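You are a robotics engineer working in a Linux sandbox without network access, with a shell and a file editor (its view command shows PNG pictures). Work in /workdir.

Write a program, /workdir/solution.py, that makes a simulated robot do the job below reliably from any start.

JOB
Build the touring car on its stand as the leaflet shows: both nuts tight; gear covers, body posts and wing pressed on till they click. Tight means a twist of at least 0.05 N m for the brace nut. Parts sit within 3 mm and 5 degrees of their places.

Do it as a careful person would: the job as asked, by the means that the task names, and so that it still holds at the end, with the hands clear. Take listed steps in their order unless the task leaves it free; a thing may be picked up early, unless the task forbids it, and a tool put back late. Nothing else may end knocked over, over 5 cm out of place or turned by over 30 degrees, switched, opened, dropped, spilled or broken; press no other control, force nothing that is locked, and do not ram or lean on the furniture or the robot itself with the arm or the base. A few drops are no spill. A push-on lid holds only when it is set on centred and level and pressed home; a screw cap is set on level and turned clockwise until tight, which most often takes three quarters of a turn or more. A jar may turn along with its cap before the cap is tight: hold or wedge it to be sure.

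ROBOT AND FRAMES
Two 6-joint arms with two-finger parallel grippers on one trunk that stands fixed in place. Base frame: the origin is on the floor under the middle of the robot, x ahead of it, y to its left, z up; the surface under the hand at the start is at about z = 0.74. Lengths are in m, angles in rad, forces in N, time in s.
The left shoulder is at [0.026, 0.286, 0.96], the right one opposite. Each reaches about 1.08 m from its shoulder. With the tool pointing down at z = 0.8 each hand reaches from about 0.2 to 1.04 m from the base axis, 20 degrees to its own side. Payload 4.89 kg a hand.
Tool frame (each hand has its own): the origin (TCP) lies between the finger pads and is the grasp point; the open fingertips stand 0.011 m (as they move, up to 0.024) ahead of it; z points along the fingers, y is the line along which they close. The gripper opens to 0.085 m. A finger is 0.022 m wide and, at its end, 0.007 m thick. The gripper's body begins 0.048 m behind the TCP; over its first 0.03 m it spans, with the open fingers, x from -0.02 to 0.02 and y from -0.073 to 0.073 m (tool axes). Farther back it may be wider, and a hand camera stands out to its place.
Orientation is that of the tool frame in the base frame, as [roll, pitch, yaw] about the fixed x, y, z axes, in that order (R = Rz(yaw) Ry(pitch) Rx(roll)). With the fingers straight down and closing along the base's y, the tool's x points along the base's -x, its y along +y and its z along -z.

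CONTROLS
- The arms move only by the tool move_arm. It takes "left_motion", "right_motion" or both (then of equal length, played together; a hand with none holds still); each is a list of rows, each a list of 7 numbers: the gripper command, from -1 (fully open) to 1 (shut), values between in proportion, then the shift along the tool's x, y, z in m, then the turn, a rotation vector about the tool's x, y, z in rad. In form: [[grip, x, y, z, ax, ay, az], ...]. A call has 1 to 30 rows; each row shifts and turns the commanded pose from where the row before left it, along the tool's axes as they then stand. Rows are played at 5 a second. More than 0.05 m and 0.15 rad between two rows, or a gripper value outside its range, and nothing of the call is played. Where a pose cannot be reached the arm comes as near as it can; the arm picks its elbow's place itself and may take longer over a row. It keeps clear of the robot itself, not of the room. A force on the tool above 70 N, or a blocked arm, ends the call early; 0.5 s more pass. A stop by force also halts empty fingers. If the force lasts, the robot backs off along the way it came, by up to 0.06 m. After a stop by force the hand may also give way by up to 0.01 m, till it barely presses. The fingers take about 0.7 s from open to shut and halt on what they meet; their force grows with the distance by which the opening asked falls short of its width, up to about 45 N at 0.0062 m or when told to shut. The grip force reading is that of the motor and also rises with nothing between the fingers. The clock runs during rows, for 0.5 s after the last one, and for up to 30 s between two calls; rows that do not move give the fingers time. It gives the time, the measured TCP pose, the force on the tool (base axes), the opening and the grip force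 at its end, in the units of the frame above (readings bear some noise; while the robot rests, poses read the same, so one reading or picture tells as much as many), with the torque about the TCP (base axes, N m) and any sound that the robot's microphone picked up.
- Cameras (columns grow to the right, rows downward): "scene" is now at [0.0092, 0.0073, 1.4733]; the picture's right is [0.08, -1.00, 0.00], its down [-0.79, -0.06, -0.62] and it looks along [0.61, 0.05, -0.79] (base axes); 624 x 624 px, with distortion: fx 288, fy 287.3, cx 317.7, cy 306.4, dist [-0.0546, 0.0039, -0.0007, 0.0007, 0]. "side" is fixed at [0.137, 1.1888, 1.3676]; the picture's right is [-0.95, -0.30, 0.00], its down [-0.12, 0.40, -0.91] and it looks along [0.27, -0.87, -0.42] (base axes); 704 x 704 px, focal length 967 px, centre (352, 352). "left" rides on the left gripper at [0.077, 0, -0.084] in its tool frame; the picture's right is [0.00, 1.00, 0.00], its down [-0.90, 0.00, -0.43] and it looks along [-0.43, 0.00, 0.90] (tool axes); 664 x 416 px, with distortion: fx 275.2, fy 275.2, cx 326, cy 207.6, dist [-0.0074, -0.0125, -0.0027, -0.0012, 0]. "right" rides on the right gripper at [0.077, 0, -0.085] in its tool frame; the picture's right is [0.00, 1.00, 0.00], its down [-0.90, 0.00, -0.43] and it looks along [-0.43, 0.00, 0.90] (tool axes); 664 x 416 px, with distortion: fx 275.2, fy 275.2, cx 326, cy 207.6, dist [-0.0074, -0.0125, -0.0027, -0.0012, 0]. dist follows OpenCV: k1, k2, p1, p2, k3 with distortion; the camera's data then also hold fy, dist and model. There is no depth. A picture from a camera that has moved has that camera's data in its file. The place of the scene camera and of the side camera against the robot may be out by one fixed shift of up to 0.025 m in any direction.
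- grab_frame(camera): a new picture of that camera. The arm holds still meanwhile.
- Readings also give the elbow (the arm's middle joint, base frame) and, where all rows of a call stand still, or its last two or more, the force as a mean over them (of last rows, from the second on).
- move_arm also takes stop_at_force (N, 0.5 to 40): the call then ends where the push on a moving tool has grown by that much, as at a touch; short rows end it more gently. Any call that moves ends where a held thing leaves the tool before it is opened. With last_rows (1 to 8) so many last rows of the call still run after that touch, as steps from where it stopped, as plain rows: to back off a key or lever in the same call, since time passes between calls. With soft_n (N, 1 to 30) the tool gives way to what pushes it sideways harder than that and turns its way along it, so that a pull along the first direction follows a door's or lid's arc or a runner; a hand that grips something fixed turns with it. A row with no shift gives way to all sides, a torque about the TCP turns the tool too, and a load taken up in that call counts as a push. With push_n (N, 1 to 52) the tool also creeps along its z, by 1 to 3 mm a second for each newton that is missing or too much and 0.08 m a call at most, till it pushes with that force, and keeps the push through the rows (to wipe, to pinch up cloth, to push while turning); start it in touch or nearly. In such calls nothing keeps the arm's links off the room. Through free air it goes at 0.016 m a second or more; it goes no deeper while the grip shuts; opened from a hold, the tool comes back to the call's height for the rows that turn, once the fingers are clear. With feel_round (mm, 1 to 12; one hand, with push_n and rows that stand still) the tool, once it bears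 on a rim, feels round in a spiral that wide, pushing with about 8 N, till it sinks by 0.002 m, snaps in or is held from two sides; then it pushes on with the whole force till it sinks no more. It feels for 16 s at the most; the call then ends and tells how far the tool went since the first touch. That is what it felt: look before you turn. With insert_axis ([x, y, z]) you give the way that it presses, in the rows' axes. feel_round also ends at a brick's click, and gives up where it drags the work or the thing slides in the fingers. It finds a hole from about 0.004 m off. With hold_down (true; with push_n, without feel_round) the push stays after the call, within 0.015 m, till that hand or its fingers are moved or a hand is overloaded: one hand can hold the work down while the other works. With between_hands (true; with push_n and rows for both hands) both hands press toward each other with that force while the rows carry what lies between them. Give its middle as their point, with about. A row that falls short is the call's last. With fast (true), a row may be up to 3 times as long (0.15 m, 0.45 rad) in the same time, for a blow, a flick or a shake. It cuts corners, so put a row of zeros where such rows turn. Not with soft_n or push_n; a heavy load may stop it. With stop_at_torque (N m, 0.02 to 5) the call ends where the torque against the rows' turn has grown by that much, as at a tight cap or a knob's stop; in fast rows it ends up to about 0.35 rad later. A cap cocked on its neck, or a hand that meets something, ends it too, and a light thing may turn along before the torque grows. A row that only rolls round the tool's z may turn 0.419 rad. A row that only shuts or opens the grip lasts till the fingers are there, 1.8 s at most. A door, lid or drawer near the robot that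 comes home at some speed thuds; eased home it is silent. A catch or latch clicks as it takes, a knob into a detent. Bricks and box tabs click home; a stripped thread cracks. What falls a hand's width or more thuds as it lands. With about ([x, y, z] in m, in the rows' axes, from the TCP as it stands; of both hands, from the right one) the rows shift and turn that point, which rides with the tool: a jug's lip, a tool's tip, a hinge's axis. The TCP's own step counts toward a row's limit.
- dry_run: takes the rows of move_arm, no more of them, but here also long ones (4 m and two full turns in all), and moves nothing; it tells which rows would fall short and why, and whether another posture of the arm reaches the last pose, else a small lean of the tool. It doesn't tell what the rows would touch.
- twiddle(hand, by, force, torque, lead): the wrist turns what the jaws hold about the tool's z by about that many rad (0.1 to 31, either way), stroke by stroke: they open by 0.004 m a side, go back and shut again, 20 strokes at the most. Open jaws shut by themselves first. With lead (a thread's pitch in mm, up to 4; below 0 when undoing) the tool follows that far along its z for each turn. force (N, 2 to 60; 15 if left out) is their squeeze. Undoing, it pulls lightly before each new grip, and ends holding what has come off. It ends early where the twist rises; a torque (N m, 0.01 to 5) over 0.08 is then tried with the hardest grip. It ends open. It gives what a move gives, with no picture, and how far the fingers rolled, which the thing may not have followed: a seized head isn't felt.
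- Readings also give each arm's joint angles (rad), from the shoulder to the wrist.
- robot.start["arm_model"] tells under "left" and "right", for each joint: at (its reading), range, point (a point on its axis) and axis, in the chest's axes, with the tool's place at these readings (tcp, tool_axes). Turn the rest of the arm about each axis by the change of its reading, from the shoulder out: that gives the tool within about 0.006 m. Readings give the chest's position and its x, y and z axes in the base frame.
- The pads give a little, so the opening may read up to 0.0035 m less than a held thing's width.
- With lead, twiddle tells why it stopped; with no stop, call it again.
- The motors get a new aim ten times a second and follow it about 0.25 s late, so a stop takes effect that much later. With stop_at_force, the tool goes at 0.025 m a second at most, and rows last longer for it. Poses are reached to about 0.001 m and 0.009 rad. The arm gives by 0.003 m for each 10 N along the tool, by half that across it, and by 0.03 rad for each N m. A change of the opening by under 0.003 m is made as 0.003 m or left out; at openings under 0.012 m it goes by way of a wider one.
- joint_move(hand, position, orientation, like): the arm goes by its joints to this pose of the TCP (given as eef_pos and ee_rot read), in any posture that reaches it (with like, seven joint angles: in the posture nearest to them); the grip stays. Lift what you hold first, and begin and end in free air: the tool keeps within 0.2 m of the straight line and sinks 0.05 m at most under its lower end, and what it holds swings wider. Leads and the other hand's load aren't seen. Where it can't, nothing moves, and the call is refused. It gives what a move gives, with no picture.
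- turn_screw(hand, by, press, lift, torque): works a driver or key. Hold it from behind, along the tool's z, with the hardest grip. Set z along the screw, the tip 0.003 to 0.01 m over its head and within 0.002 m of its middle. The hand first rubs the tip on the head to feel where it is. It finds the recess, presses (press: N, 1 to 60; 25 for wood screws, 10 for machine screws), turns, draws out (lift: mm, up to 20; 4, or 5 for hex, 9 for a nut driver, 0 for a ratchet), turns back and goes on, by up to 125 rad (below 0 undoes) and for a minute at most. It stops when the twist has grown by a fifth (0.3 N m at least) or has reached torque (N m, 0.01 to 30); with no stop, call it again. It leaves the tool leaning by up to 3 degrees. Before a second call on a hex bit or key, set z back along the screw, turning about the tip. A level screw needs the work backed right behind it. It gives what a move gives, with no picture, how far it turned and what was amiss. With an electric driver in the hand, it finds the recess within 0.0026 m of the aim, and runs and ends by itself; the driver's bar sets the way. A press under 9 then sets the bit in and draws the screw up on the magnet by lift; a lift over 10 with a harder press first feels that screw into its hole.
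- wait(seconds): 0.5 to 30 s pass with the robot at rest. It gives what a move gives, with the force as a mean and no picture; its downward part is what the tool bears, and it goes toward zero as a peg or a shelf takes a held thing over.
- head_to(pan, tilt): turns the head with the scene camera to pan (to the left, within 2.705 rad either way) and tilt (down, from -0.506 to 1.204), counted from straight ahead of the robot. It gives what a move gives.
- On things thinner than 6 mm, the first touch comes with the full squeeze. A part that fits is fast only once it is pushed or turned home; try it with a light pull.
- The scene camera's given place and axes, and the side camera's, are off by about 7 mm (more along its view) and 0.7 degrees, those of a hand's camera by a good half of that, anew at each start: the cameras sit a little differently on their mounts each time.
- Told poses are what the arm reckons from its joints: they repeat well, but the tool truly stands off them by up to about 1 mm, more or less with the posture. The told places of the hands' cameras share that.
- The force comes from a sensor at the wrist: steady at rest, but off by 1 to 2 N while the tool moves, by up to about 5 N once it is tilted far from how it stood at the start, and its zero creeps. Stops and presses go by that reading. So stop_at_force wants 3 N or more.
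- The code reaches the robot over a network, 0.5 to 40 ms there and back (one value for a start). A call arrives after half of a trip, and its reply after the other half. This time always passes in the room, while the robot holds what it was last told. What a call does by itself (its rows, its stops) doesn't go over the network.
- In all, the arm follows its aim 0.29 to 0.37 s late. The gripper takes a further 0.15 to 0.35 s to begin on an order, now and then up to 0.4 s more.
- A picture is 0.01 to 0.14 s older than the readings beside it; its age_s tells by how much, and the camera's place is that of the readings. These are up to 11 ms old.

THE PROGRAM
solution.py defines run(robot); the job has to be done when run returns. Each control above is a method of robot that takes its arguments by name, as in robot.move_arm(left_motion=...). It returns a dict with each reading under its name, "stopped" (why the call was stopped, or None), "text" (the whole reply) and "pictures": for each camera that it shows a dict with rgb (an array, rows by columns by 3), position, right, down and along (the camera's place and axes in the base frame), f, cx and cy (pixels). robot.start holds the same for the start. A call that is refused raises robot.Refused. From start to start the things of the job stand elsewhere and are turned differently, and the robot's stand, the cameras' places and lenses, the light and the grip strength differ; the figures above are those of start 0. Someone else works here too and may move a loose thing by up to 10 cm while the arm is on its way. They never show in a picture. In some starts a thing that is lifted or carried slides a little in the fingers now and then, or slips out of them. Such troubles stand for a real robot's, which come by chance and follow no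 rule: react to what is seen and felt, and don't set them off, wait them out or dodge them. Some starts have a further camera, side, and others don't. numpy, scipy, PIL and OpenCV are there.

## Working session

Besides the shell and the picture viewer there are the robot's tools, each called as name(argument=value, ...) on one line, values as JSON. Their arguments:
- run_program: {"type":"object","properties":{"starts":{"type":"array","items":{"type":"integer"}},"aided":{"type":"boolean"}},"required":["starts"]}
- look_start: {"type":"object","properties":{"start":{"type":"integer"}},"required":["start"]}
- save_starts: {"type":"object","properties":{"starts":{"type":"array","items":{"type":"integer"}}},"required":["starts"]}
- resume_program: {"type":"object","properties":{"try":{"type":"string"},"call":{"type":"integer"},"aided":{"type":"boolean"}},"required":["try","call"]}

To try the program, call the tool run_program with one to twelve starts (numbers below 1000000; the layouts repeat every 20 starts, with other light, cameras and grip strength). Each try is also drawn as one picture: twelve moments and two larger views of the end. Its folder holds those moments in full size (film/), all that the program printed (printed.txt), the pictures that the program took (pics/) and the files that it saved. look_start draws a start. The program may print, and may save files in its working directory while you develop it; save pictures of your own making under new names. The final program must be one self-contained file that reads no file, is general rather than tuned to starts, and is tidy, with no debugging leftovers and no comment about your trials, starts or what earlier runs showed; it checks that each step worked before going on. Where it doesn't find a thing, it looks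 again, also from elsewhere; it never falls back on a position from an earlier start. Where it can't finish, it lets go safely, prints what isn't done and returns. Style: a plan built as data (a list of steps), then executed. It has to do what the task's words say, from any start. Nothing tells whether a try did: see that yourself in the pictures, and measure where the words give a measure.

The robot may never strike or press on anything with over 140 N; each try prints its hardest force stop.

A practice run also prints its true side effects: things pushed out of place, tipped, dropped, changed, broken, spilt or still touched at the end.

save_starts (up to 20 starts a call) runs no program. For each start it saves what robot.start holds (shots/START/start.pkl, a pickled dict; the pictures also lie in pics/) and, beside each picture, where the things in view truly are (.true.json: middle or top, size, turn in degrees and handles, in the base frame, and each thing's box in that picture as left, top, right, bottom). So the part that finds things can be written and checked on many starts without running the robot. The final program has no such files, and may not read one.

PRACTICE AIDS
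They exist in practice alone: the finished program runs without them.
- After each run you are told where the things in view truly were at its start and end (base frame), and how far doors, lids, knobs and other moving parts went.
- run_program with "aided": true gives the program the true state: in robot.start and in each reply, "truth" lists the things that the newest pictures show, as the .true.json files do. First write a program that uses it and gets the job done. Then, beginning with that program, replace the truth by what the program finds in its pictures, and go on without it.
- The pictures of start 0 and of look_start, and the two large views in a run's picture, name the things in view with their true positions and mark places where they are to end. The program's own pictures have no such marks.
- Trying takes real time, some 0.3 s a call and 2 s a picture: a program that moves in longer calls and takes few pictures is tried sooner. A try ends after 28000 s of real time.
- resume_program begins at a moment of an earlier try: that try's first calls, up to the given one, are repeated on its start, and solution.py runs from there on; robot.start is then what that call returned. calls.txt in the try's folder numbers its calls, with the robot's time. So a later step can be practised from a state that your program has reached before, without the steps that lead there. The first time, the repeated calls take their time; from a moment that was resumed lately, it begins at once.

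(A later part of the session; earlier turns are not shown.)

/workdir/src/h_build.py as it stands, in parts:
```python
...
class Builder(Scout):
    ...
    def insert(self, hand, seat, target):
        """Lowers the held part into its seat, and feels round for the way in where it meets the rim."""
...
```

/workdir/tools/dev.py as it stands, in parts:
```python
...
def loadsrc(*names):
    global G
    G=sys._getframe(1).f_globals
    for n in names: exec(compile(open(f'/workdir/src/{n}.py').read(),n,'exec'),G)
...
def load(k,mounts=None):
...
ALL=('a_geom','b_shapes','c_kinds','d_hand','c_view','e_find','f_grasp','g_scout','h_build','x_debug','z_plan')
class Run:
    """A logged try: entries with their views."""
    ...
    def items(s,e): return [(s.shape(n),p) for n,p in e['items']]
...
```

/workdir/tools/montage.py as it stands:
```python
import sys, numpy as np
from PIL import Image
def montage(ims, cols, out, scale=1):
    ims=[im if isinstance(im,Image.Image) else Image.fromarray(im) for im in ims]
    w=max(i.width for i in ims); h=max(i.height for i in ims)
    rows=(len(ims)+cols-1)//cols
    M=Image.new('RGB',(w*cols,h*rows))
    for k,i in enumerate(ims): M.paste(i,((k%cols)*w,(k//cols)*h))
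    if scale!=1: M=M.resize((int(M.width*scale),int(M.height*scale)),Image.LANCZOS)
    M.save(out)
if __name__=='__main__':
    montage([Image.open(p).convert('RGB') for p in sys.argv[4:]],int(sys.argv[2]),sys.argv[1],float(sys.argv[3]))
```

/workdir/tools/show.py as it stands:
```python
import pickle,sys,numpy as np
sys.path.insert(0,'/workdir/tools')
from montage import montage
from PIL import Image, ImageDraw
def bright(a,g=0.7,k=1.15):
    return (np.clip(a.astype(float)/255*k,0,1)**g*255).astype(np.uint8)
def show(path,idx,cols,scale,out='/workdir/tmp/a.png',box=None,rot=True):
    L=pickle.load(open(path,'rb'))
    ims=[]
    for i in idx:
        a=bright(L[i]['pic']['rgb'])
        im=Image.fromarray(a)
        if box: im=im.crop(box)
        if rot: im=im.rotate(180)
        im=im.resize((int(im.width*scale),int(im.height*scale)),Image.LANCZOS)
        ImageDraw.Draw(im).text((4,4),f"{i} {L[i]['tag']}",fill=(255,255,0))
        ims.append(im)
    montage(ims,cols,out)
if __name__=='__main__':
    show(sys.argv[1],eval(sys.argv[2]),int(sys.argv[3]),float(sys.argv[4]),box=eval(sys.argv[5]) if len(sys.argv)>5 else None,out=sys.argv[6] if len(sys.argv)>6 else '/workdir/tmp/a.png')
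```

```bash
cd /workdir && sed -n 244,330p runs/019_start205/notes.txt | cut -c1-220; cat > tmp/ch.py <<'E'
# chassis truth over a run
import sys,glob; sys.path.insert(0,'/workdir/tools')
from dev import *
loadsrc(*ALL)
for d in sorted(glob.glob(f'runs/{sys.argv[1]}*')):
    R=Run(d.split('/')[1]); last=None; print(d)
    for c,T in sorted(R.truth.items()):
        for t in T:
            if 'chassis' in t['name'] or 'car' in t['name']:
                v=np.r_[np.array(t['centre'])*1000,t['yaw'],t['tilt']]
                if last is None or np.abs(v-last).max()>float(sys.argv[2]): print('  ',c,t['name'],v); last=v
E
OMP_NUM_THREADS=1 python tmp/ch.py 019_start205 0.9; python - <<'E'
import pickle
D=pickle.load(open('/workdir/runs/019_start205/log.pkl','rb'))
names=set()
for c,T in D['truth'].items():
    for t in T: names.add(t['name'])
print(names); print(D['truth'][max(D['truth'])][:3])
E
```

```text
 617  1571 post (131 0 64.5)
 624  1586   located post 0.76 ([310.6 60.8 6.8] 90 -30) (0.82 0.01)
 624  1586   move right aside c6.6 w13+12/10 tip[2.1 0.0 10.8] lean 45/45 pull 0
 629  1599     before grasp (([1.2 -0.8 0.0] 0.50 0.62 0.63) ([1.8 -1.2 -0.0] 0.48 0.61 0.62))
 633  1605     gripped 12.9 of 13.0 off [-0.0 -0.0 0.3] [0.0 0.2 -0.1] [1.2 -0.1 -1.8]
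 636  1608     load ([-0.4 -0.0 -0.0] -0.00) 0.58 90
 639  1620     load ([0.0 -0.0 -0.0] -0.00) 0.47 88
 643  1627     laid ([-70.3 -219.9 14.7] 0 -1)
 643  1627 post (131 0 64.5)
 652  1641   located post 0.70 ([-70.5 -220.0 16.0] 0 1) (0.21 0.00)
 652  1641   move right seat c1.8 w13+12/8 tip[0.0 0.0 3.0] lean 0/0 pull 0
 657  1656     before grasp (([-0.2 -0.3 -0.0] 0.00 0.53 0.68) ([-0.2 -0.3 -0.0] 0.15 0.52 0.68))
 660  1661     gripped 12.9 of 13.0 off [0.0 0.2 0.3] [-0.0 -0.0 -0.1] [0.3 -0.6 -0.3]
 663  1664     load ([-0.4 0.0 -0.0] -0.00) 0.41 96
 667  1674     car [-0.1 0.9 0.4] [0.1 -0.1 -0.1] 0.46 212
 667  1674     load ([-0.9 -0.0 -0.0] -0.00) 0.48 93
 669  1677     down 6.32 off [0.1 0.1 -0.2] [0.7 -0.3] [1.0 -0.6 -0.5]
 670  1684     feel 3 5 [2.7 -0.8 -6.2] [0.1 -1.3 3.9] ( [0.0023, -0.0009, 0.0002]  it sank and bears again, or is held from two side)
 670  1684     felt 0.13 off [0.3 0.1 -0.4] [1.4 2.3]
 679  1698     car [0.9 -0.4 -0.3] [0.3 0.0 1.6] 0.43 1500
 679  1698     seated (([-0.2 -0.7 1.0] 0.17 0.58 0.77) ([-0.2 -0.7 1.0] 0.21 0.58 0.77) ([-0.2 -0.7 1.0] 0.21 0.58 0.77))
 686  1715     touch left [1.9 1.0 1.4] [0.1 0.0 1.8]
 687  1717     touch right [0.1 0.1 2.3] [0.6 -0.1 0.4]
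 688  1719     press (([683.1 23.3 870.7] [-0.2 0.2 4.6]) ([684.2 -239.4 870.8] [0.3 -0.6 5.2])) ()
 689  1720     press (([683.5 23.0 870.4] [-0.5 0.5 9.8]) ([684.5 -239.3 870.7] [0.1 -0.6 9.6])) ()
 690  1721     press (([682.9 22.6 870.2] [-0.4 0.3 13.7]) ([684.3 -239.1 870.5] [0.4 -0.6 13.7])) ()
 691  1723     press (([683.3 22.6 869.2] [-1.6 1.8 16.1]) ([684.5 -239.1 869.5] [-1.0 -1.6 17.6])) (heard: snap, snap)
 692  1724     press (([683.1 23.1 870.3] [-0.2 0.3 1.6]) ([684.0 -239.4 870.7] [0.7 -0.6 0.1])) ()
 693  1725     press (([683.0 23.6 896.2] [0.0 0.3 0.6]) ([684.0 -239.5 895.8] [0.2 -0.5 -0.5])) ()
 695  1733 wing (152 0 51)
 701  1745   located wing 0.77 ([232.2 -127.1 18.4] 0 90) (0.20 0.00)
 701  1745   move right seat c3.1 w30+12/8 tip[6.0 22.0 22.0] lean 0/0 pull 0
 706  1759     before grasp (([0.1 0.2 0.0] 0.08 0.65 0.96) ([0.1 0.2 0.0] 0.08 0.65 0.96))
 710  1765     gripped 30.0 of 30 off [-0.1 -0.1 0.4] [0.2 -0.0 0.2] [0.6 -0.4 -0.2]
 713  1768     load ([-0.3 0.1 -0.0] -0.02) 0.71 214
 716  1775     car [0.2 0.1 0.2] [-0.0 0.0 -0.3] 0.50 488
 716  1775     load ([-0.2 0.0 -0.0] -0.01) 0.63 214
 718  1777     down 8.62 off [-0.2 -0.2 0.2] [-1.3 0.1] [0.0 -0.2 0.7]
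 719  1781     feel 3 5 [-0.1 -0.2 -8.6] [0.6 0.3 2.8] ( [0.0001, 0.0003, -0.008]  it sank and bears again, or is held from two side)
 719  1781     felt 0.24 off [-0.7 0.3 0.8] [-1.6 -0.3]
 728  1797     car [-0.1 0.1 -0.5] [-0.0 -0.2 -0.1] 0.49 1800
 728  1797     seated (([-1.3 -0.4 0.1] 2.21 0.54 0.88) ([-1.3 -0.4 0.1] 2.21 0.54 0.88) ([-1.1 -0.4 0.5] 0.89 0.57 0.89))
 734  1814     touch left [0.9 0.7 0.7] [-0.3 0.3 1.5]
 735  1816     touch right [0.6 0.1 2.6] [0.7 -0.4 -0.2]
 736  1817     press (([683.3 -12.8 837.4] [-0.7 0.7 4.4]) ([684.0 -259.0 854.9] [-0.0 -0.2 4.6])) ()
 737  1818     press (([683.5 -12.9 837.2] [-1.8 1.3 9.9]) ([684.5 -258.4 854.5] [-0.6 0.1 8.7])) ()
 738  1820     press (([683.4 -12.9 837.1] [-0.5 1.1 13.6]) ([684.3 -258.4 854.2] [0.7 1.2 12.5])) ()
 739  1821     press (([683.4 -12.9 837.0] [-1.1 1.7 17.4]) ([684.0 -259.0 853.4] [-0.7 -0.2 15.9])) (heard: snap)
 740  1822     press (([682.9 -12.9 837.5] [0.0 0.2 2.5]) ([683.9 -259.2 854.4] [0.5 -0.3 -0.3])) ()
 741  1824     press (([683.4 -12.9 862.5] [-0.1 0.4 0.8]) ([683.8 -259.1 879.9] [0.3 -0.1 -1.3])) ()
 745  1834 bumper (-151.5 0 22)
 753  1851   located bumper 0.81 ([-232.3 -133.0 8.8] 0 90) (0.11 0.00)
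 753  1851   move left seat c4.6 w25+12/8 tip[-1.5 30.0 7.0] lean 0/0 pull 0
 758  1865     before grasp (([-0.1 -0.1 0.0] 0.01 0.66 0.91) ([-0.1 -0.1 0.0] 0.01 0.66 0.91))
 762  1871     gripped 19.1 of 25 off [-0.5 0.8 0.1] [-0.1 -0.0 -0.1] [0.1 0.2 1.1]
 765  1874     load ([0.3 0.1 -0.0] -0.00) 0.49 117
 770  1884     car [-0.2 -0.5 -0.1] [-0.1 0.0 0.2] 0.49 477
 770  1884     load ([0.6 1.0 -0.0] -0.00) 0.33 118
 772  1887     down 17.2 off [0.1 -0.2 -0.1] [-0.0 0.1] [1.0 1.1 0.5]
 773  1890     feel 3 5 [1.6 0.8 -7.8] [1.4 0.9 4.9] ( [0.0016, 0.0006, -0.0072]  it sank and bears again, or is held from two side)
 773  1890     felt 10.6 off [0.2 2.1 1.3] [-1.4 0.5]
 775  1892     car [-0.1 -0.0 0.0] [0.0 -0.1 0.3] 0.48 511
 775  1892     load ([1.2 -0.0 -0.0] 0.00) 0.23 129
 777  1895     down 16.5 off [-0.0 -0.2 -0.0] [0.0 0.5] [0.3 0.5 0.9]
 778  1908     feel 4 5 [0.9 1.8 -11.6] [1.0 1.0 5.2] ( [0.001, 0.0015, -0.0028]  it sank and bears again, or is held from two side)
 778  1908     felt 4.82 off [0.5 -0.3 1.8] [-2.5 1.6]
 780  1910     car [-0.9 -0.9 1.9] [-0.2 0.0 -0.4] 0.24 475
 780  1910     load ([1.5 -0.6 -0.0] 0.00) 0.24 130
 782  1914     down 8.48 off [-0.2 0.0 -0.2] [-1.6 0.7] [0.4 -0.7 0.6]
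 783  1927     feel 5 5 [-2.6 -0.2 -9.3] [0.1 0.3 5.5] ( [-0.002, 0.0002, -0.0028]  it sank and bears again, or is held from two side)
 783  1927     felt -0.91 off [0.3 -0.1 1.7] [-2.1 -1.8]
 794  1943     car [-1.4 -0.0 -0.0] [-1.1 0.1 0.9] 0.46 1563
 794  1943     seated (([-0.7 0.1 -0.1] 0.27 0.54 0.82) ([-0.7 0.1 -0.1] 0.32 0.54 0.82) ([-0.7 0.1 -0.1] 0.33 0.54 0.82))
 794  1943 !! The car is built.
 794  1943 cpu 143.7 real 3356.6
 802  1967 cpu 143.9 real 3384.0
runs/019_start205
{'wheel axle', 'drive shaft', 'battery brace', 'top deck', 'gear cover', 'drive motor', 'body post', 'receiver', 'speed control', 'foam bumper', 'brace nut', 'steering servo', 'drive battery'}
[{'name': 'drive battery', 'centre': [0.647, -0.122, 0.782], 'size': [0.072, 0.03, 0.019], 'yaw': 91.0, 'tilt': 2, 'foot_top_z': [0.772, 0.792]}, {'name': 'battery brace', 'centre': [0.648, -0.122, 0.797], 'size': [0.108, 0.014, 0.012], 'yaw': 91.0, 'tilt': 2, 'foot_top_z': [0.791, 0.804]}, {'name': 'receiver', 'centre': [0.647, -0.051, 0.781], 'size': [0.02, 0.026, 0.016], 'yaw': -89.0, 'tilt': 2, 'foot_top_z': [0.772, 0.789]}]
```

```bash
cd /workdir && cat > tmp/ch.py <<'E'
# chassis truth over a run, by the seated battery
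import sys,glob; sys.path.insert(0,'/workdir/tools')
from dev import *
loadsrc(*ALL)
for d in sorted(glob.glob(f'runs/{sys.argv[1]}*')):
    R=Run(d.split('/')[1]); last=None; print(d)
    steps=[(int(l.split()[0]),l[11:].strip()) for l in open(d+'/notes.txt') if l[11:12].isalpha()]
    first=[c for c,s in steps if s.startswith('brace')]
    if not first: continue
    for c,T in sorted(R.truth.items()):
        for t in T:
            if t['name']=='drive battery' and c>=first[0]:
                v=np.r_[np.array(t['centre'])*1000,t['yaw'],t['tilt']]
                if last is None or np.abs(v-last).max()>float(sys.argv[2]): print('  ',c,v,[s for k,s in steps if k<c][-1]); last=v
E
OMP_NUM_THREADS=1 python tmp/ch.py 019 1.1
```

```text
runs/019_start202
   133 [596.  76. 779. -90.   0.] battery (14 -35 22)
   377 [597.  79. 779. -90.   0.] servo (-55.3 33 22)
   587 [597.  77. 779. -89.   0.] shaft (0 0 41.5)
   774 [598.  77. 779. -91.   0.] deck (0 0 61.5)
runs/019_start203
runs/019_start205
   85 [ 647. -122.  779.   90.    0.] battery (14 -35 22)
   144 [ 647. -120.  779.   90.    0.] nut (-32 -35 45)
   475 [ 647. -123.  779.   89.    0.] cover (100 0 46.8)
   673 [ 647. -123.  779.   91.    0.] post (131 0 64.5)
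   780 [ 646. -123.  783.   90.    4.] bumper (-151.5 0 22)
   786 [ 647. -122.  782.   91.    2.] bumper (-151.5 0 22)
runs/019_start208
   85 [697.  28. 779. -90.   0.] battery (14 -35 22)
runs/019_start210
   86 [747. -72. 779.  90.   0.] battery (14 -35 22)
   148 [747. -70. 779.  89.   0.] nut (-32 -35 45)
   180 [747. -72. 779.  90.   0.] nut (60 -35 45)
   360 [746. -70. 783.  90.   4.] motor (30 27.1 41.6)
   372 [747. -71. 779.  90.   0.] motor (30 27.1 41.6)
   502 [747. -73. 779.  90.   0.] shaft (0 0 41.5)
runs/019_start211
   116 [747.  28. 779. -90.   0.] battery (14 -35 22)
   190 [747.  30. 779. -91.   0.] nut (-32 -35 45)
   263 [746.  29. 779. -89.   0.] control (-16.5 33 22)
   364 [748.  27. 779. -89.   0.] motor (30 27.1 41.6)
runs/019_start212
   86 [596. -22. 779.  90.   0.] battery (14 -35 22)
   189 [596. -24. 779.  90.   0.] nut (60 -35 45)
   432 [597. -22. 779.  91.   0.] axle (100 0 41.6)
   578 [597. -24. 779.  91.   0.] deck (0 0 61.5)
   834 [597. -24. 782.  91.   4.] bumper (-151.5 0 22)
   840 [597. -23. 779.  91.   0.] bumper (-151.5 0 22)
runs/019_start213
   88 [698.  30. 779.  90.   0.] battery (14 -35 22)
   599 [697.  28. 779.  89.   0.] cover (100 0 46.8)
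   711 [697.  28. 779.  91.   0.] post (-131 0 64.5)
runs/019_start214
   87 [ 697. -121.  779.   90.    0.] battery (14 -35 22)
   204 [ 697. -123.  779.   90.    0.] control (-16.5 33 22)
   549 [ 697. -121.  779.   90.    0.] shaft (0 0 41.5)
runs/019_start215
   87 [747. -22. 779. -90.   0.] battery (14 -35 22)
   158 [747. -20. 779. -90.   0.] nut (60 -35 45)
   285 [747. -22. 779. -89.   0.] servo (-55.3 33 22)
   386 [747. -24. 779. -90.   0.] motor (30 27.1 41.6)
   554 [748. -21. 779. -89.   0.] cover (-100 0 46.8)
   632 [747. -21. 779. -91.   0.] cover (100 0 46.8)
runs/019_start217
   86 [697.  28. 779. -90.   0.] battery (14 -35 22)
   828 [698.  27. 782. -89.   4.] bumper (-151.5 0 22)
   842 [698.  27. 779. -89.   0.] bumper (-151.5 0 22)
   878 [697.  26. 782. -90.   4.] bumper (-151.5 0 22)
   892 [698.  28. 780. -92.   2.] bumper (-151.5 0 22)
   977 [698.  27. 783. -91.   4.] bumper (-151.5 0 22)
   983 [698.  28. 780. -92.   2.] bumper (-151.5 0 22)
runs/019_start218
   85 [596.  79. 779.  90.   0.] battery (14 -35 22)
   249 [598.  79. 779.  90.   0.] control (-16.5 33 22)
   285 [597.  77. 779.  90.   0.] servo (-55.3 33 22)
```

```bash
cd /workdir && OMP_NUM_THREADS=1 python tmp/sl.py 019 2.2; python tmp/st2.py 019 | cut -c1-600
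```

```text
runs/019_start202 48 8
   70 battery err[1.4 0.4 2.9] fit[0.4 0.0 0.0] tilt 0/0 yaw 0
   73 battery err[0.9 -0.4 3.4] fit[0.6 0.1 0.0] tilt 1/0 yaw 1
   78 battery err[0.4 -0.3 4.0] fit[1.1 0.1 0.0] tilt 1/1 yaw 0
   83 battery err[1.0 -0.3 3.2] fit[0.7 0.1 0.0] tilt 1/1 yaw 0
   92 battery err[0.1 -0.0 3.7] fit[-0.3 -0.1 0.0] tilt 1/0 yaw 0
   115 battery err[0.4 -0.1 0.1] fit[-0.4 -0.0 0.0] tilt 0/4 yaw 1
   119 battery err[0.4 -0.7 0.1] fit[1.1 0.0 0.0] tilt 4/0 yaw -0
   649 cover err[-0.1 0.4 3.6] fit[1.3 -0.1 0.0] tilt 0/0 yaw -1
runs/019_start203 0 0
runs/019_start205 40 2
   775 bumper err[0.8 -0.0 -3.9] fit[1.2 -0.0 -0.0] tilt 12/2 yaw 3
   780 bumper err[1.9 -0.5 -2.9] fit[1.5 -0.6 -0.0] tilt 7/1 yaw 4
runs/019_start208 38 2
   613 post err[0.6 -0.1 -2.4] fit[-0.7 0.0 -0.0] tilt 0/0 yaw 0
   616 post err[0.9 -0.5 -2.3] fit[-0.9 -0.0 -0.0] tilt 0/0 yaw 0
runs/019_start210 46 11
   244 servo err[0.0 0.0 3.2] fit[0.3 0.0 0.0] tilt 2/0 yaw 0
   249 servo err[0.6 0.1 3.2] fit[0.3 -0.0 0.0] tilt 3/1 yaw 0
   254 servo err[0.4 -0.3 3.0] fit[0.3 0.0 0.0] tilt 1/1 yaw 0
   263 servo err[-0.0 -0.3 2.9] fit[1.5 -0.0 0.0] tilt 1/0 yaw 0
   350 motor err[0.8 -0.7 3.8] fit[2.3 0.0 0.0] tilt 10/0 yaw 0
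   355 motor err[0.8 -0.1 3.8] fit[2.2 0.1 0.0] tilt 11/0 yaw -0
   360 motor err[0.6 0.1 4.0] fit[-0.4 -0.0 0.0] tilt 11/2 yaw 0
   372 motor err[-0.0 0.2 3.6] fit[0.4 0.0 0.0] tilt 11/0 yaw 0
   562 cover err[-0.5 0.5 2.2] fit[1.1 -0.0 0.0] tilt 1/0 yaw 1
   567 cover err[-0.5 0.5 2.3] fit[0.9 -0.0 0.0] tilt 1/1 yaw 0
   848 bumper err[2.2 -1.1 0.6] fit[0.5 -0.9 0.0] tilt 0/0 yaw 4
runs/019_start211 41 4
   803 bumper err[3.2 -1.5 0.5] fit[0.4 -1.0 -0.0] tilt 2/1 yaw 5
   808 bumper err[3.6 -0.6 -2.3] fit[0.6 -0.4 0.0] tilt 7/2 yaw 5
   813 bumper err[3.7 -0.1 -3.8] fit[0.2 -0.5 -0.0] tilt 11/2 yaw 4
   822 bumper err[3.8 -0.0 -3.9] fit[-0.3 -0.3 -0.0] tilt 11/0 yaw 4
runs/019_start212 37 1
   834 bumper err[0.6 -0.4 -1.2] fit[1.2 -0.5 -0.0] tilt 6/1 yaw 3
runs/019_start213 40 1
   139 nut err[-0.1 0.4 -2.4] fit[-0.6 0.1 -0.0] tilt 179/180 yaw 0
runs/019_start214 63 24
   251 servo err[0.3 1.2 4.9] fit[0.3 0.0 -0.0] tilt 1/2 yaw -0
   254 servo err[0.3 -0.4 3.7] fit[0.5 -0.0 0.0] tilt 3/0 yaw 0
   259 servo err[-0.1 -1.6 3.1] fit[1.1 -0.1 0.0] tilt 1/1 yaw 0
   264 servo err[0.8 -1.6 3.5] fit[-0.0 -0.1 0.0] tilt 2/1 yaw 0
   273 servo err[0.0 -0.9 3.2] fit[1.0 -0.0 0.0] tilt 1/1 yaw -0
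   599 cover err[0.0 0.6 1.5] fit[-0.8 0.0 -0.0] tilt 172/9 yaw 1
   602 cover err[-0.4 0.6 1.8] fit[-0.4 0.0 0.0] tilt 178/0 yaw -0
   607 cover err[-0.8 -0.0 1.0] fit[-0.3 0.1 0.0] tilt 178/1 yaw 0
   612 cover err[-0.9 0.3 1.2] fit[-0.3 -0.0 -0.0] tilt 177/0 yaw -0
   621 cover err[-1.3 0.8 0.8] fit[-0.6 0.1 -0.0] tilt 177/1 yaw 0
   645 cover err[0.2 0.1 0.2] fit[-0.3 -0.1 0.0] tilt 180/0 yaw 0
   648 cover err[-1.4 -0.1 2.5] fit[0.8 0.1 0.0] tilt 180/0 yaw 0
   653 cover err[-1.6 -0.4 3.4] fit[0.7 0.0 0.0] tilt 179/1 yaw -1
   658 cover err[-0.8 0.2 3.2] fit[1.0 -0.0 0.0] tilt 179/1 yaw 0
   667 cover err[-1.1 0.3 2.7] fit[-0.5 -0.0 0.0] tilt 179/0 yaw 0
   690 cover err[2.3 0.1 1.0] fit[-0.3 0.0 0.0] tilt 180/180 yaw -2
   693 cover err[2.7 0.1 4.4] fit[1.1 -0.1 0.0] tilt 92/90 yaw -0
   717 cover err[-2.3 0.5 2.1] fit[-0.3 -0.1 0.0] tilt 90/91 yaw 0
   720 cover err[-1.1 0.8 3.0] fit[-0.2 -0.0 0.0] tilt 1/1 yaw -1
   725 cover err[-0.5 0.6 2.7] fit[-0.4 -0.0 -0.0] tilt 1/1 yaw -1
   730 cover err[-0.2 1.1 1.8] fit[0.1 -0.0 0.0] tilt 6/2 yaw -1
   856 deck err[-0.7 -0.0 2.9] fit[0.1 0.0 0.0] tilt 0/1 yaw 0
   861 deck err[-0.6 0.5 2.5] fit[0.3 0.0 0.0] tilt 1/0 yaw 0
   866 deck err[-0.7 0.1 2.3] fit[0.3 0.0 0.0] tilt 2/1 yaw 0
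runs/019_start215 42 5
   105 brace err[2.2 0.1 1.4] fit[0.7 -0.0 0.0] tilt 1/0 yaw -0
   280 servo err[0.9 1.1 2.9] fit[0.3 -0.0 0.0] tilt 1/0 yaw -0
   285 servo err[1.3 0.9 2.8] fit[0.5 -0.0 0.0] tilt 2/1 yaw -0
   290 servo err[1.6 0.3 2.9] fit[0.2 -0.0 0.0] tilt 1/1 yaw 0
   413 axle err[0.1 0.9 -2.4] fit[-0.4 0.1 -0.0] tilt 4/0 yaw 0
runs/019_start217 54 10
   828 bumper err[0.9 0.2 -3.5] fit[0.6 0.1 0.0] tilt 7/0 yaw 2
   833 bumper err[0.7 -0.3 -3.4] fit[0.7 0.0 0.0] tilt 8/0 yaw 3
   842 bumper err[1.0 -0.1 -3.0] fit[1.1 -0.1 0.0] tilt 6/0 yaw 3
   878 bumper err[-1.1 -0.7 -3.9] fit[-0.4 0.3 -0.0] tilt 9/0 yaw -3
   883 bumper err[-1.1 -0.4 -2.3] fit[-0.5 0.2 -0.0] tilt 6/1 yaw -3
   892 bumper err[-1.5 -0.3 -2.7] fit[0.3 0.1 0.0] tilt 5/0 yaw -3
   928 bumper err[0.9 -0.2 -1.6] fit[1.1 0.1 -0.0] tilt 5/1 yaw 3
   933 bumper err[0.8 -0.6 -2.6] fit[0.8 -0.1 0.0] tilt 7/0 yaw 4
   942 bumper err[0.9 -0.3 -3.6] fit[-0.0 -0.1 -0.0] tilt 9/0 yaw 3
   977 bumper err[-1.9 -0.4 -2.8] fit[-0.4 0.9 -0.0] tilt 7/1 yaw -3
runs/019_start218 37 2
   68 battery err[-0.6 1.3 -0.0] fit[-0.1 -0.0 0.0] tilt 0/3 yaw 0
   276 servo err[2.5 0.9 -1.1] fit[-0.1 -0.0 -0.0] tilt 1/0 yaw -1
battery (14 -35 22) n=13 direct 62% h=-0.3 seated med [ 0.1 -0.2 -0.6  0.8] max [0.5 0.8 0.8 4.5] minscore 1.8
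      202:7.9>3.9(-1.3,1.5) 202:8.8>3.6(-0.6,0.3) 202:8.6>3.8(-2.8,-1.5) 202:4.4>1.4(3.4,-1.0) 211:2.5>-1.4(-0.1,-0.7) 213:4.0>-0.3(-2.0,1.0) 218:4.8>1.1(-1.9,-1.8)
brace (14 -35 41) n=11 direct 91% h=0.3 seated med [-0.1 -0.3  0.   1.2] max [0.4 0.6 0.4 1.6] minscore 1.75
      214:1.5>1.3(0.6,-1.3)
nut (-32 -35 45) n=11 direct 64% h=-1.1 seated med  max  minscore 
      210:1.6>-1.9(0.6,0.6) 211:2.3>-1.5(-1.2,0.8) 217:1.4>-1.2(0.6,0.0) 218:1.9>-1.6(-0.5,-0.8)
nut (60 -35 45) n=11 direct 82% h=-0.3 seated med  max  minscore 
      210:1.4>-0.9(1.2,-0.4) 212:1.8>-1.4(2.3,1.0)
control (-16.5 33 22) n=12 direct 42% h=-0.3 seated med [-0.2 -0.3 -0.4  1. ] max [0.9 0.5 0.6 1.7] minscore 1.68
      202:4.1>-0.6(-1.3,0.4) 208:3.2>-0.5(-2.2,-1.7) 212:3.8>-0.8(-1.0,0.1) 214:4.3>0.3(-0.1,-1.5) 215:4.1>0.0(-2.7,-1.2) 217:3.2>-1.5(-3.7,-1.1) 218:3.5>-0.9(-3.8,-0.2)
servo (-55.3 33 22) n=13 direct 46% h=0.3 seated med [-0.4 -0.2 -0.1  3.1] max [0.9 0.6 0.4 3.8] minscore 1.58
      202:6.6>2.2(-2.4,-0.2) 208:3.1>-1.3(-2.9,0.5) 210:6.9>3.1(-2.6,-0.4) 210:7.5>2.8(-2.3,0.7) 210:6.6>2.4(0.1,1.9) 213:5.0>-1.0(-1.6,-0.5) 214:5.6>3.9(-2.1,-0.8) 214:8.2>4.0(-1.6,-1.0) 214:4.5>3.7(-1.6,-0.5) 215:7.4>2.9(-1.1,-0.5) 215:2.6>2.6(-2.4,-1.1) 215:8.0>2.0(-0.7,-0.6) 218:3.1>-1.3(1.6,1.3)
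receiver (-56 -35 22) n=11 direct 73% h=-0.9 seated med [ 0.1 -0.1 -1.   1.4] max [1.  0.6 1.  3.3] minscore 1.82
      202:3.6>-1.0(0.4,-0.7) 212:3.7>-0.8(0.8,0.4) 214:4.6>-0.4(-2.2,1.7)
motor (30 27.1 41.6) n=12 direct 67% h=-0.8 seated med [ 0.3 -0.3 -0.6  2.1] max [0.9 0.6 1.  2.8] minscore 1.56
      210:6.8>3.0(3.1,-2.9) 210:7.2>3.4(-4.3,-1.2) 210:10.5>3.5(-0.9,2.6) 211:0.9>-1.0(1.9,2.4) 215:1.2>-0.4(3.1,-1.0) 218:1.8>-0.6(-0.4,-0.4)
axle (-100 0 41.6) n=12 direct 92% h=-0.6 seated med [ 0.4 -0.1 -0.3  0.3] max [0.4 1.  0.6 0.4] minscore 1.12
      215:11.4>-3.2(0.1,-0.3)
axle (100 0 41.6) n=11 direct 82% h=-0.4 seated med [ 0.4  0.4 -0.3  0.3] max [0.5 0.6 0.7 0.8] minscore 1.14
      212:2.8>-0.8(-1.0,1.0) 214:4.8>-0.8(0.9,0.9)
shaft (0 0 41.5) n=12 direct 25% h=0.6 seated med [0.7 0.2 0.3 0.1] max [1.  0.5 0.7 0.4] minscore 1.65
      202:2.8>0.5(1.9,-0.0) 205:1.1>0.9(-1.3,0.8) 210:5.8>-0.6(2.6,0.2) 211:1.2>0.9(1.4,-0.8) 212:1.4>0.8(1.0,-0.8) 213:1.0>0.8(0.9,-0.6) 214:1.3>0.9(-0.8,-0.3) 215:6.4>0.6(0.6,-1.1) 217:0.8>-0.7(0.9,0.1)
cover (-100 0 46.8) n=13 direct 62% h=-0.9 seated med [ 0.1 -0.2 -0.8  0.7] max [0.7 0.4 0.9 1.1] minscore 1.94
      205:2.0>0.2(-0.2,-0.7) 205:3.3>0.2(0.2,-0.8) 214:7.0>6.8(3.4,-4.4) 214:6.5>6.2(4.4,-6.4) 214:6.1>5.8(6.8,-8.9) 214:7.4>7.2(-0.1,-3.4) 214:7.5>7.3(9.5,-9.1) 214:7.6>7.1(3.3,-13.9) 214:4.7>1.2(0.5,-2.1) 214:5.4>1.7(-0.2,-1.2) 214:5.9>1.7(0.3,-0.8) 215:2.7>0.3(-3.0,-1.3) 215:3.0>-0.2(-0.3,-0.4)
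cover (100 0 46.8) n=11 direct 36% h=-1.2 seated med [ 0.1 -0.1 -1.   0.5] max [0.4 0.5 1.2 0.9] minscore 2.02
      202:1.0>-1.5(0.4,-1.5) 205:0.9>-1.6(3.6,-0.8) 208:3.5>1.3(1.3,-2.2) 208:4.2>0.2(1.3,-0.9) 208:2.5>0.6(-0.5,1.7) 210:3.5>1.4(-0.2,0.4) 210:0.8>0.3(0.1,-0.0) 210:5.1>0.5(-0.1,0.1) 213:1.1>-1.7(1.6,-0.9) 215:1.5>-1.6(1.5,-2.7) 218:1.5>-0.9(0.9,0.3)
deck (0 0 61.5) n=13 direct 0% h=0.0 seated med [0.2 0.1 1.2 1.2] max [0.7 0.8 1.5 3.4] minscore 1.63
      202:15.0>3.4(-0.6,0.6) 202:13.0>3.3(-1.1,-0.0) 202:14.7>3.6(-0.8,0.4) 202:1.9>1.8(0.4,0.2) 205:1.8>1.6(-1.3,-0.2) 208:13.0>1.6(-0.8,0.4) 210:1.9>1.8(-0.6,-0.2) 211:1.9>1.7(-0.6,-0.9) 212:11.8>2.0(0.6,-0.1) 213:1.6>1.5(-1.0,-0.2) 214:14.3>3.3(-1.1,-0.2) 214:6.3>3.1(0.6,-0.4) 214:3.0>3.1(-0.3,0.0) 214:12.0>4.4(1.2,-0.3) 214:14.6>3.9(0.6,-0.6) 214:13.3>2.9(2.0,1.3) 215:3.5>3.1(0.1,-0.4) 215:3.6>3.6(-1.4,0.4) 215:3.3>3.4(-1.7,0.3) 217:12.0>0.9(0.6,-0.4) 218:1.9>1.5(-1.5,0.8)
post (-131 0 64.5) n=10 direct 20% h=-0.0 seated med [ 0.3 -0.3  0.6  0.7] max [0.8 0.7 0.8 1. ] minscore 1.65
      205:7.4>0.6(0.3,0.1) 208:6.1>-1.3(-1.1,-0.1) 210:2.5>0.1(0.7,-1.4) 212:7.3>-0.0(-0.1,0.4) 213:8.0>1.3(0.1,-2.3) 217:6.1>-1.0(-2.5,-2.5) 218:7.3>0.4(-0.2,-0.5)
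post (131 0 64.5) n=10 direct 40% h=0.3 seated med [-0.2 -0.2  0.8  0.2] max [0.7 0.7 1.1 1.1] minscore 1.51
      202:6.5>-0.8(0.7,0.2) 205:6.3>0.1(1.4,2.3) 208:6.0>-1.5(1.5,0.3) 212:6.5>-0.8(0.9,-0.4) 217:6.2>-0.5(0.4,-0.2) 218:6.2>-0.7(0.5,-0.1)
wing (152 0 51) n=9 direct 0% h=0.0 seated med [-1.3 -0.1  0.2  2.4] max [1.4 0.4 1.3 3. ] minscore 0.4
      205:8.6>0.2(-1.6,-0.3) 208:10.5>0.1(-3.5,0.2) 210:9.4>-0.0(-1.1,0.5) 211:10.4>1.7(-2.2,0.6) 212:8.4>-0.0(-1.1,0.5) 213:8.4>-0.3(-0.8,0.5) 214:11.7>-5.8(5.1,-3.6) 217:11.4>1.4(-2.8,0.3) 218:11.5>2.5(-2.2,-0.1) 218:11.4>3.6(-1.6,-0.4) 218:12.6>4.3(-1.1,-0.1)
bumper (-151.5 0 22) n=11 direct 0% h=0.0 seated med [-0.1 -0.1  0.2  0.8] max [0.7 0.3 0.9 1.6] minscore 1.8
      205:17.2>10.6(-1.4,0.5) 205:16.5>4.8(-2.5,1.6) 205:8.5>-0.9(-2.1,-1.8) 208:17.7>0.1(-0.5,0.1) 210:17.6>0.7(-0.6,1.1) 211:18.7>5.5(-0.3,2.6) 211:19.8>9.3(-0.8,3.1) 211:19.9>10.1(-0.0,4.2) 211:17.6>-0.6(-0.7,0.7) 212:18.1>5.5(-0.9,-0.1) 212:10.0>-0.2(-0.7,-1.3) 213:17.6>0.8(-0.9,-0.3) 217:18.5>4.9(-1.2,-0.5) 217:14.7>6.1(-2.3,0.3) 217:10.0>3.0(-0.1,-3.5) 217:16.9>6.9(-1.2,-1.0) 217:18.7>5.3(-3.2,0.4) 217:18.3>3.6(-3.7,0.3) 217:19.4>7.6(-0.8,-0.2) 217:19.4>9.0(-1.1,-0.3) 217:13.0>8.5(-1.1,-2.2) 217:20.8>5.6(-2.1,-3.4) 217:19.6>2.1(-2.7,1.1)
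```

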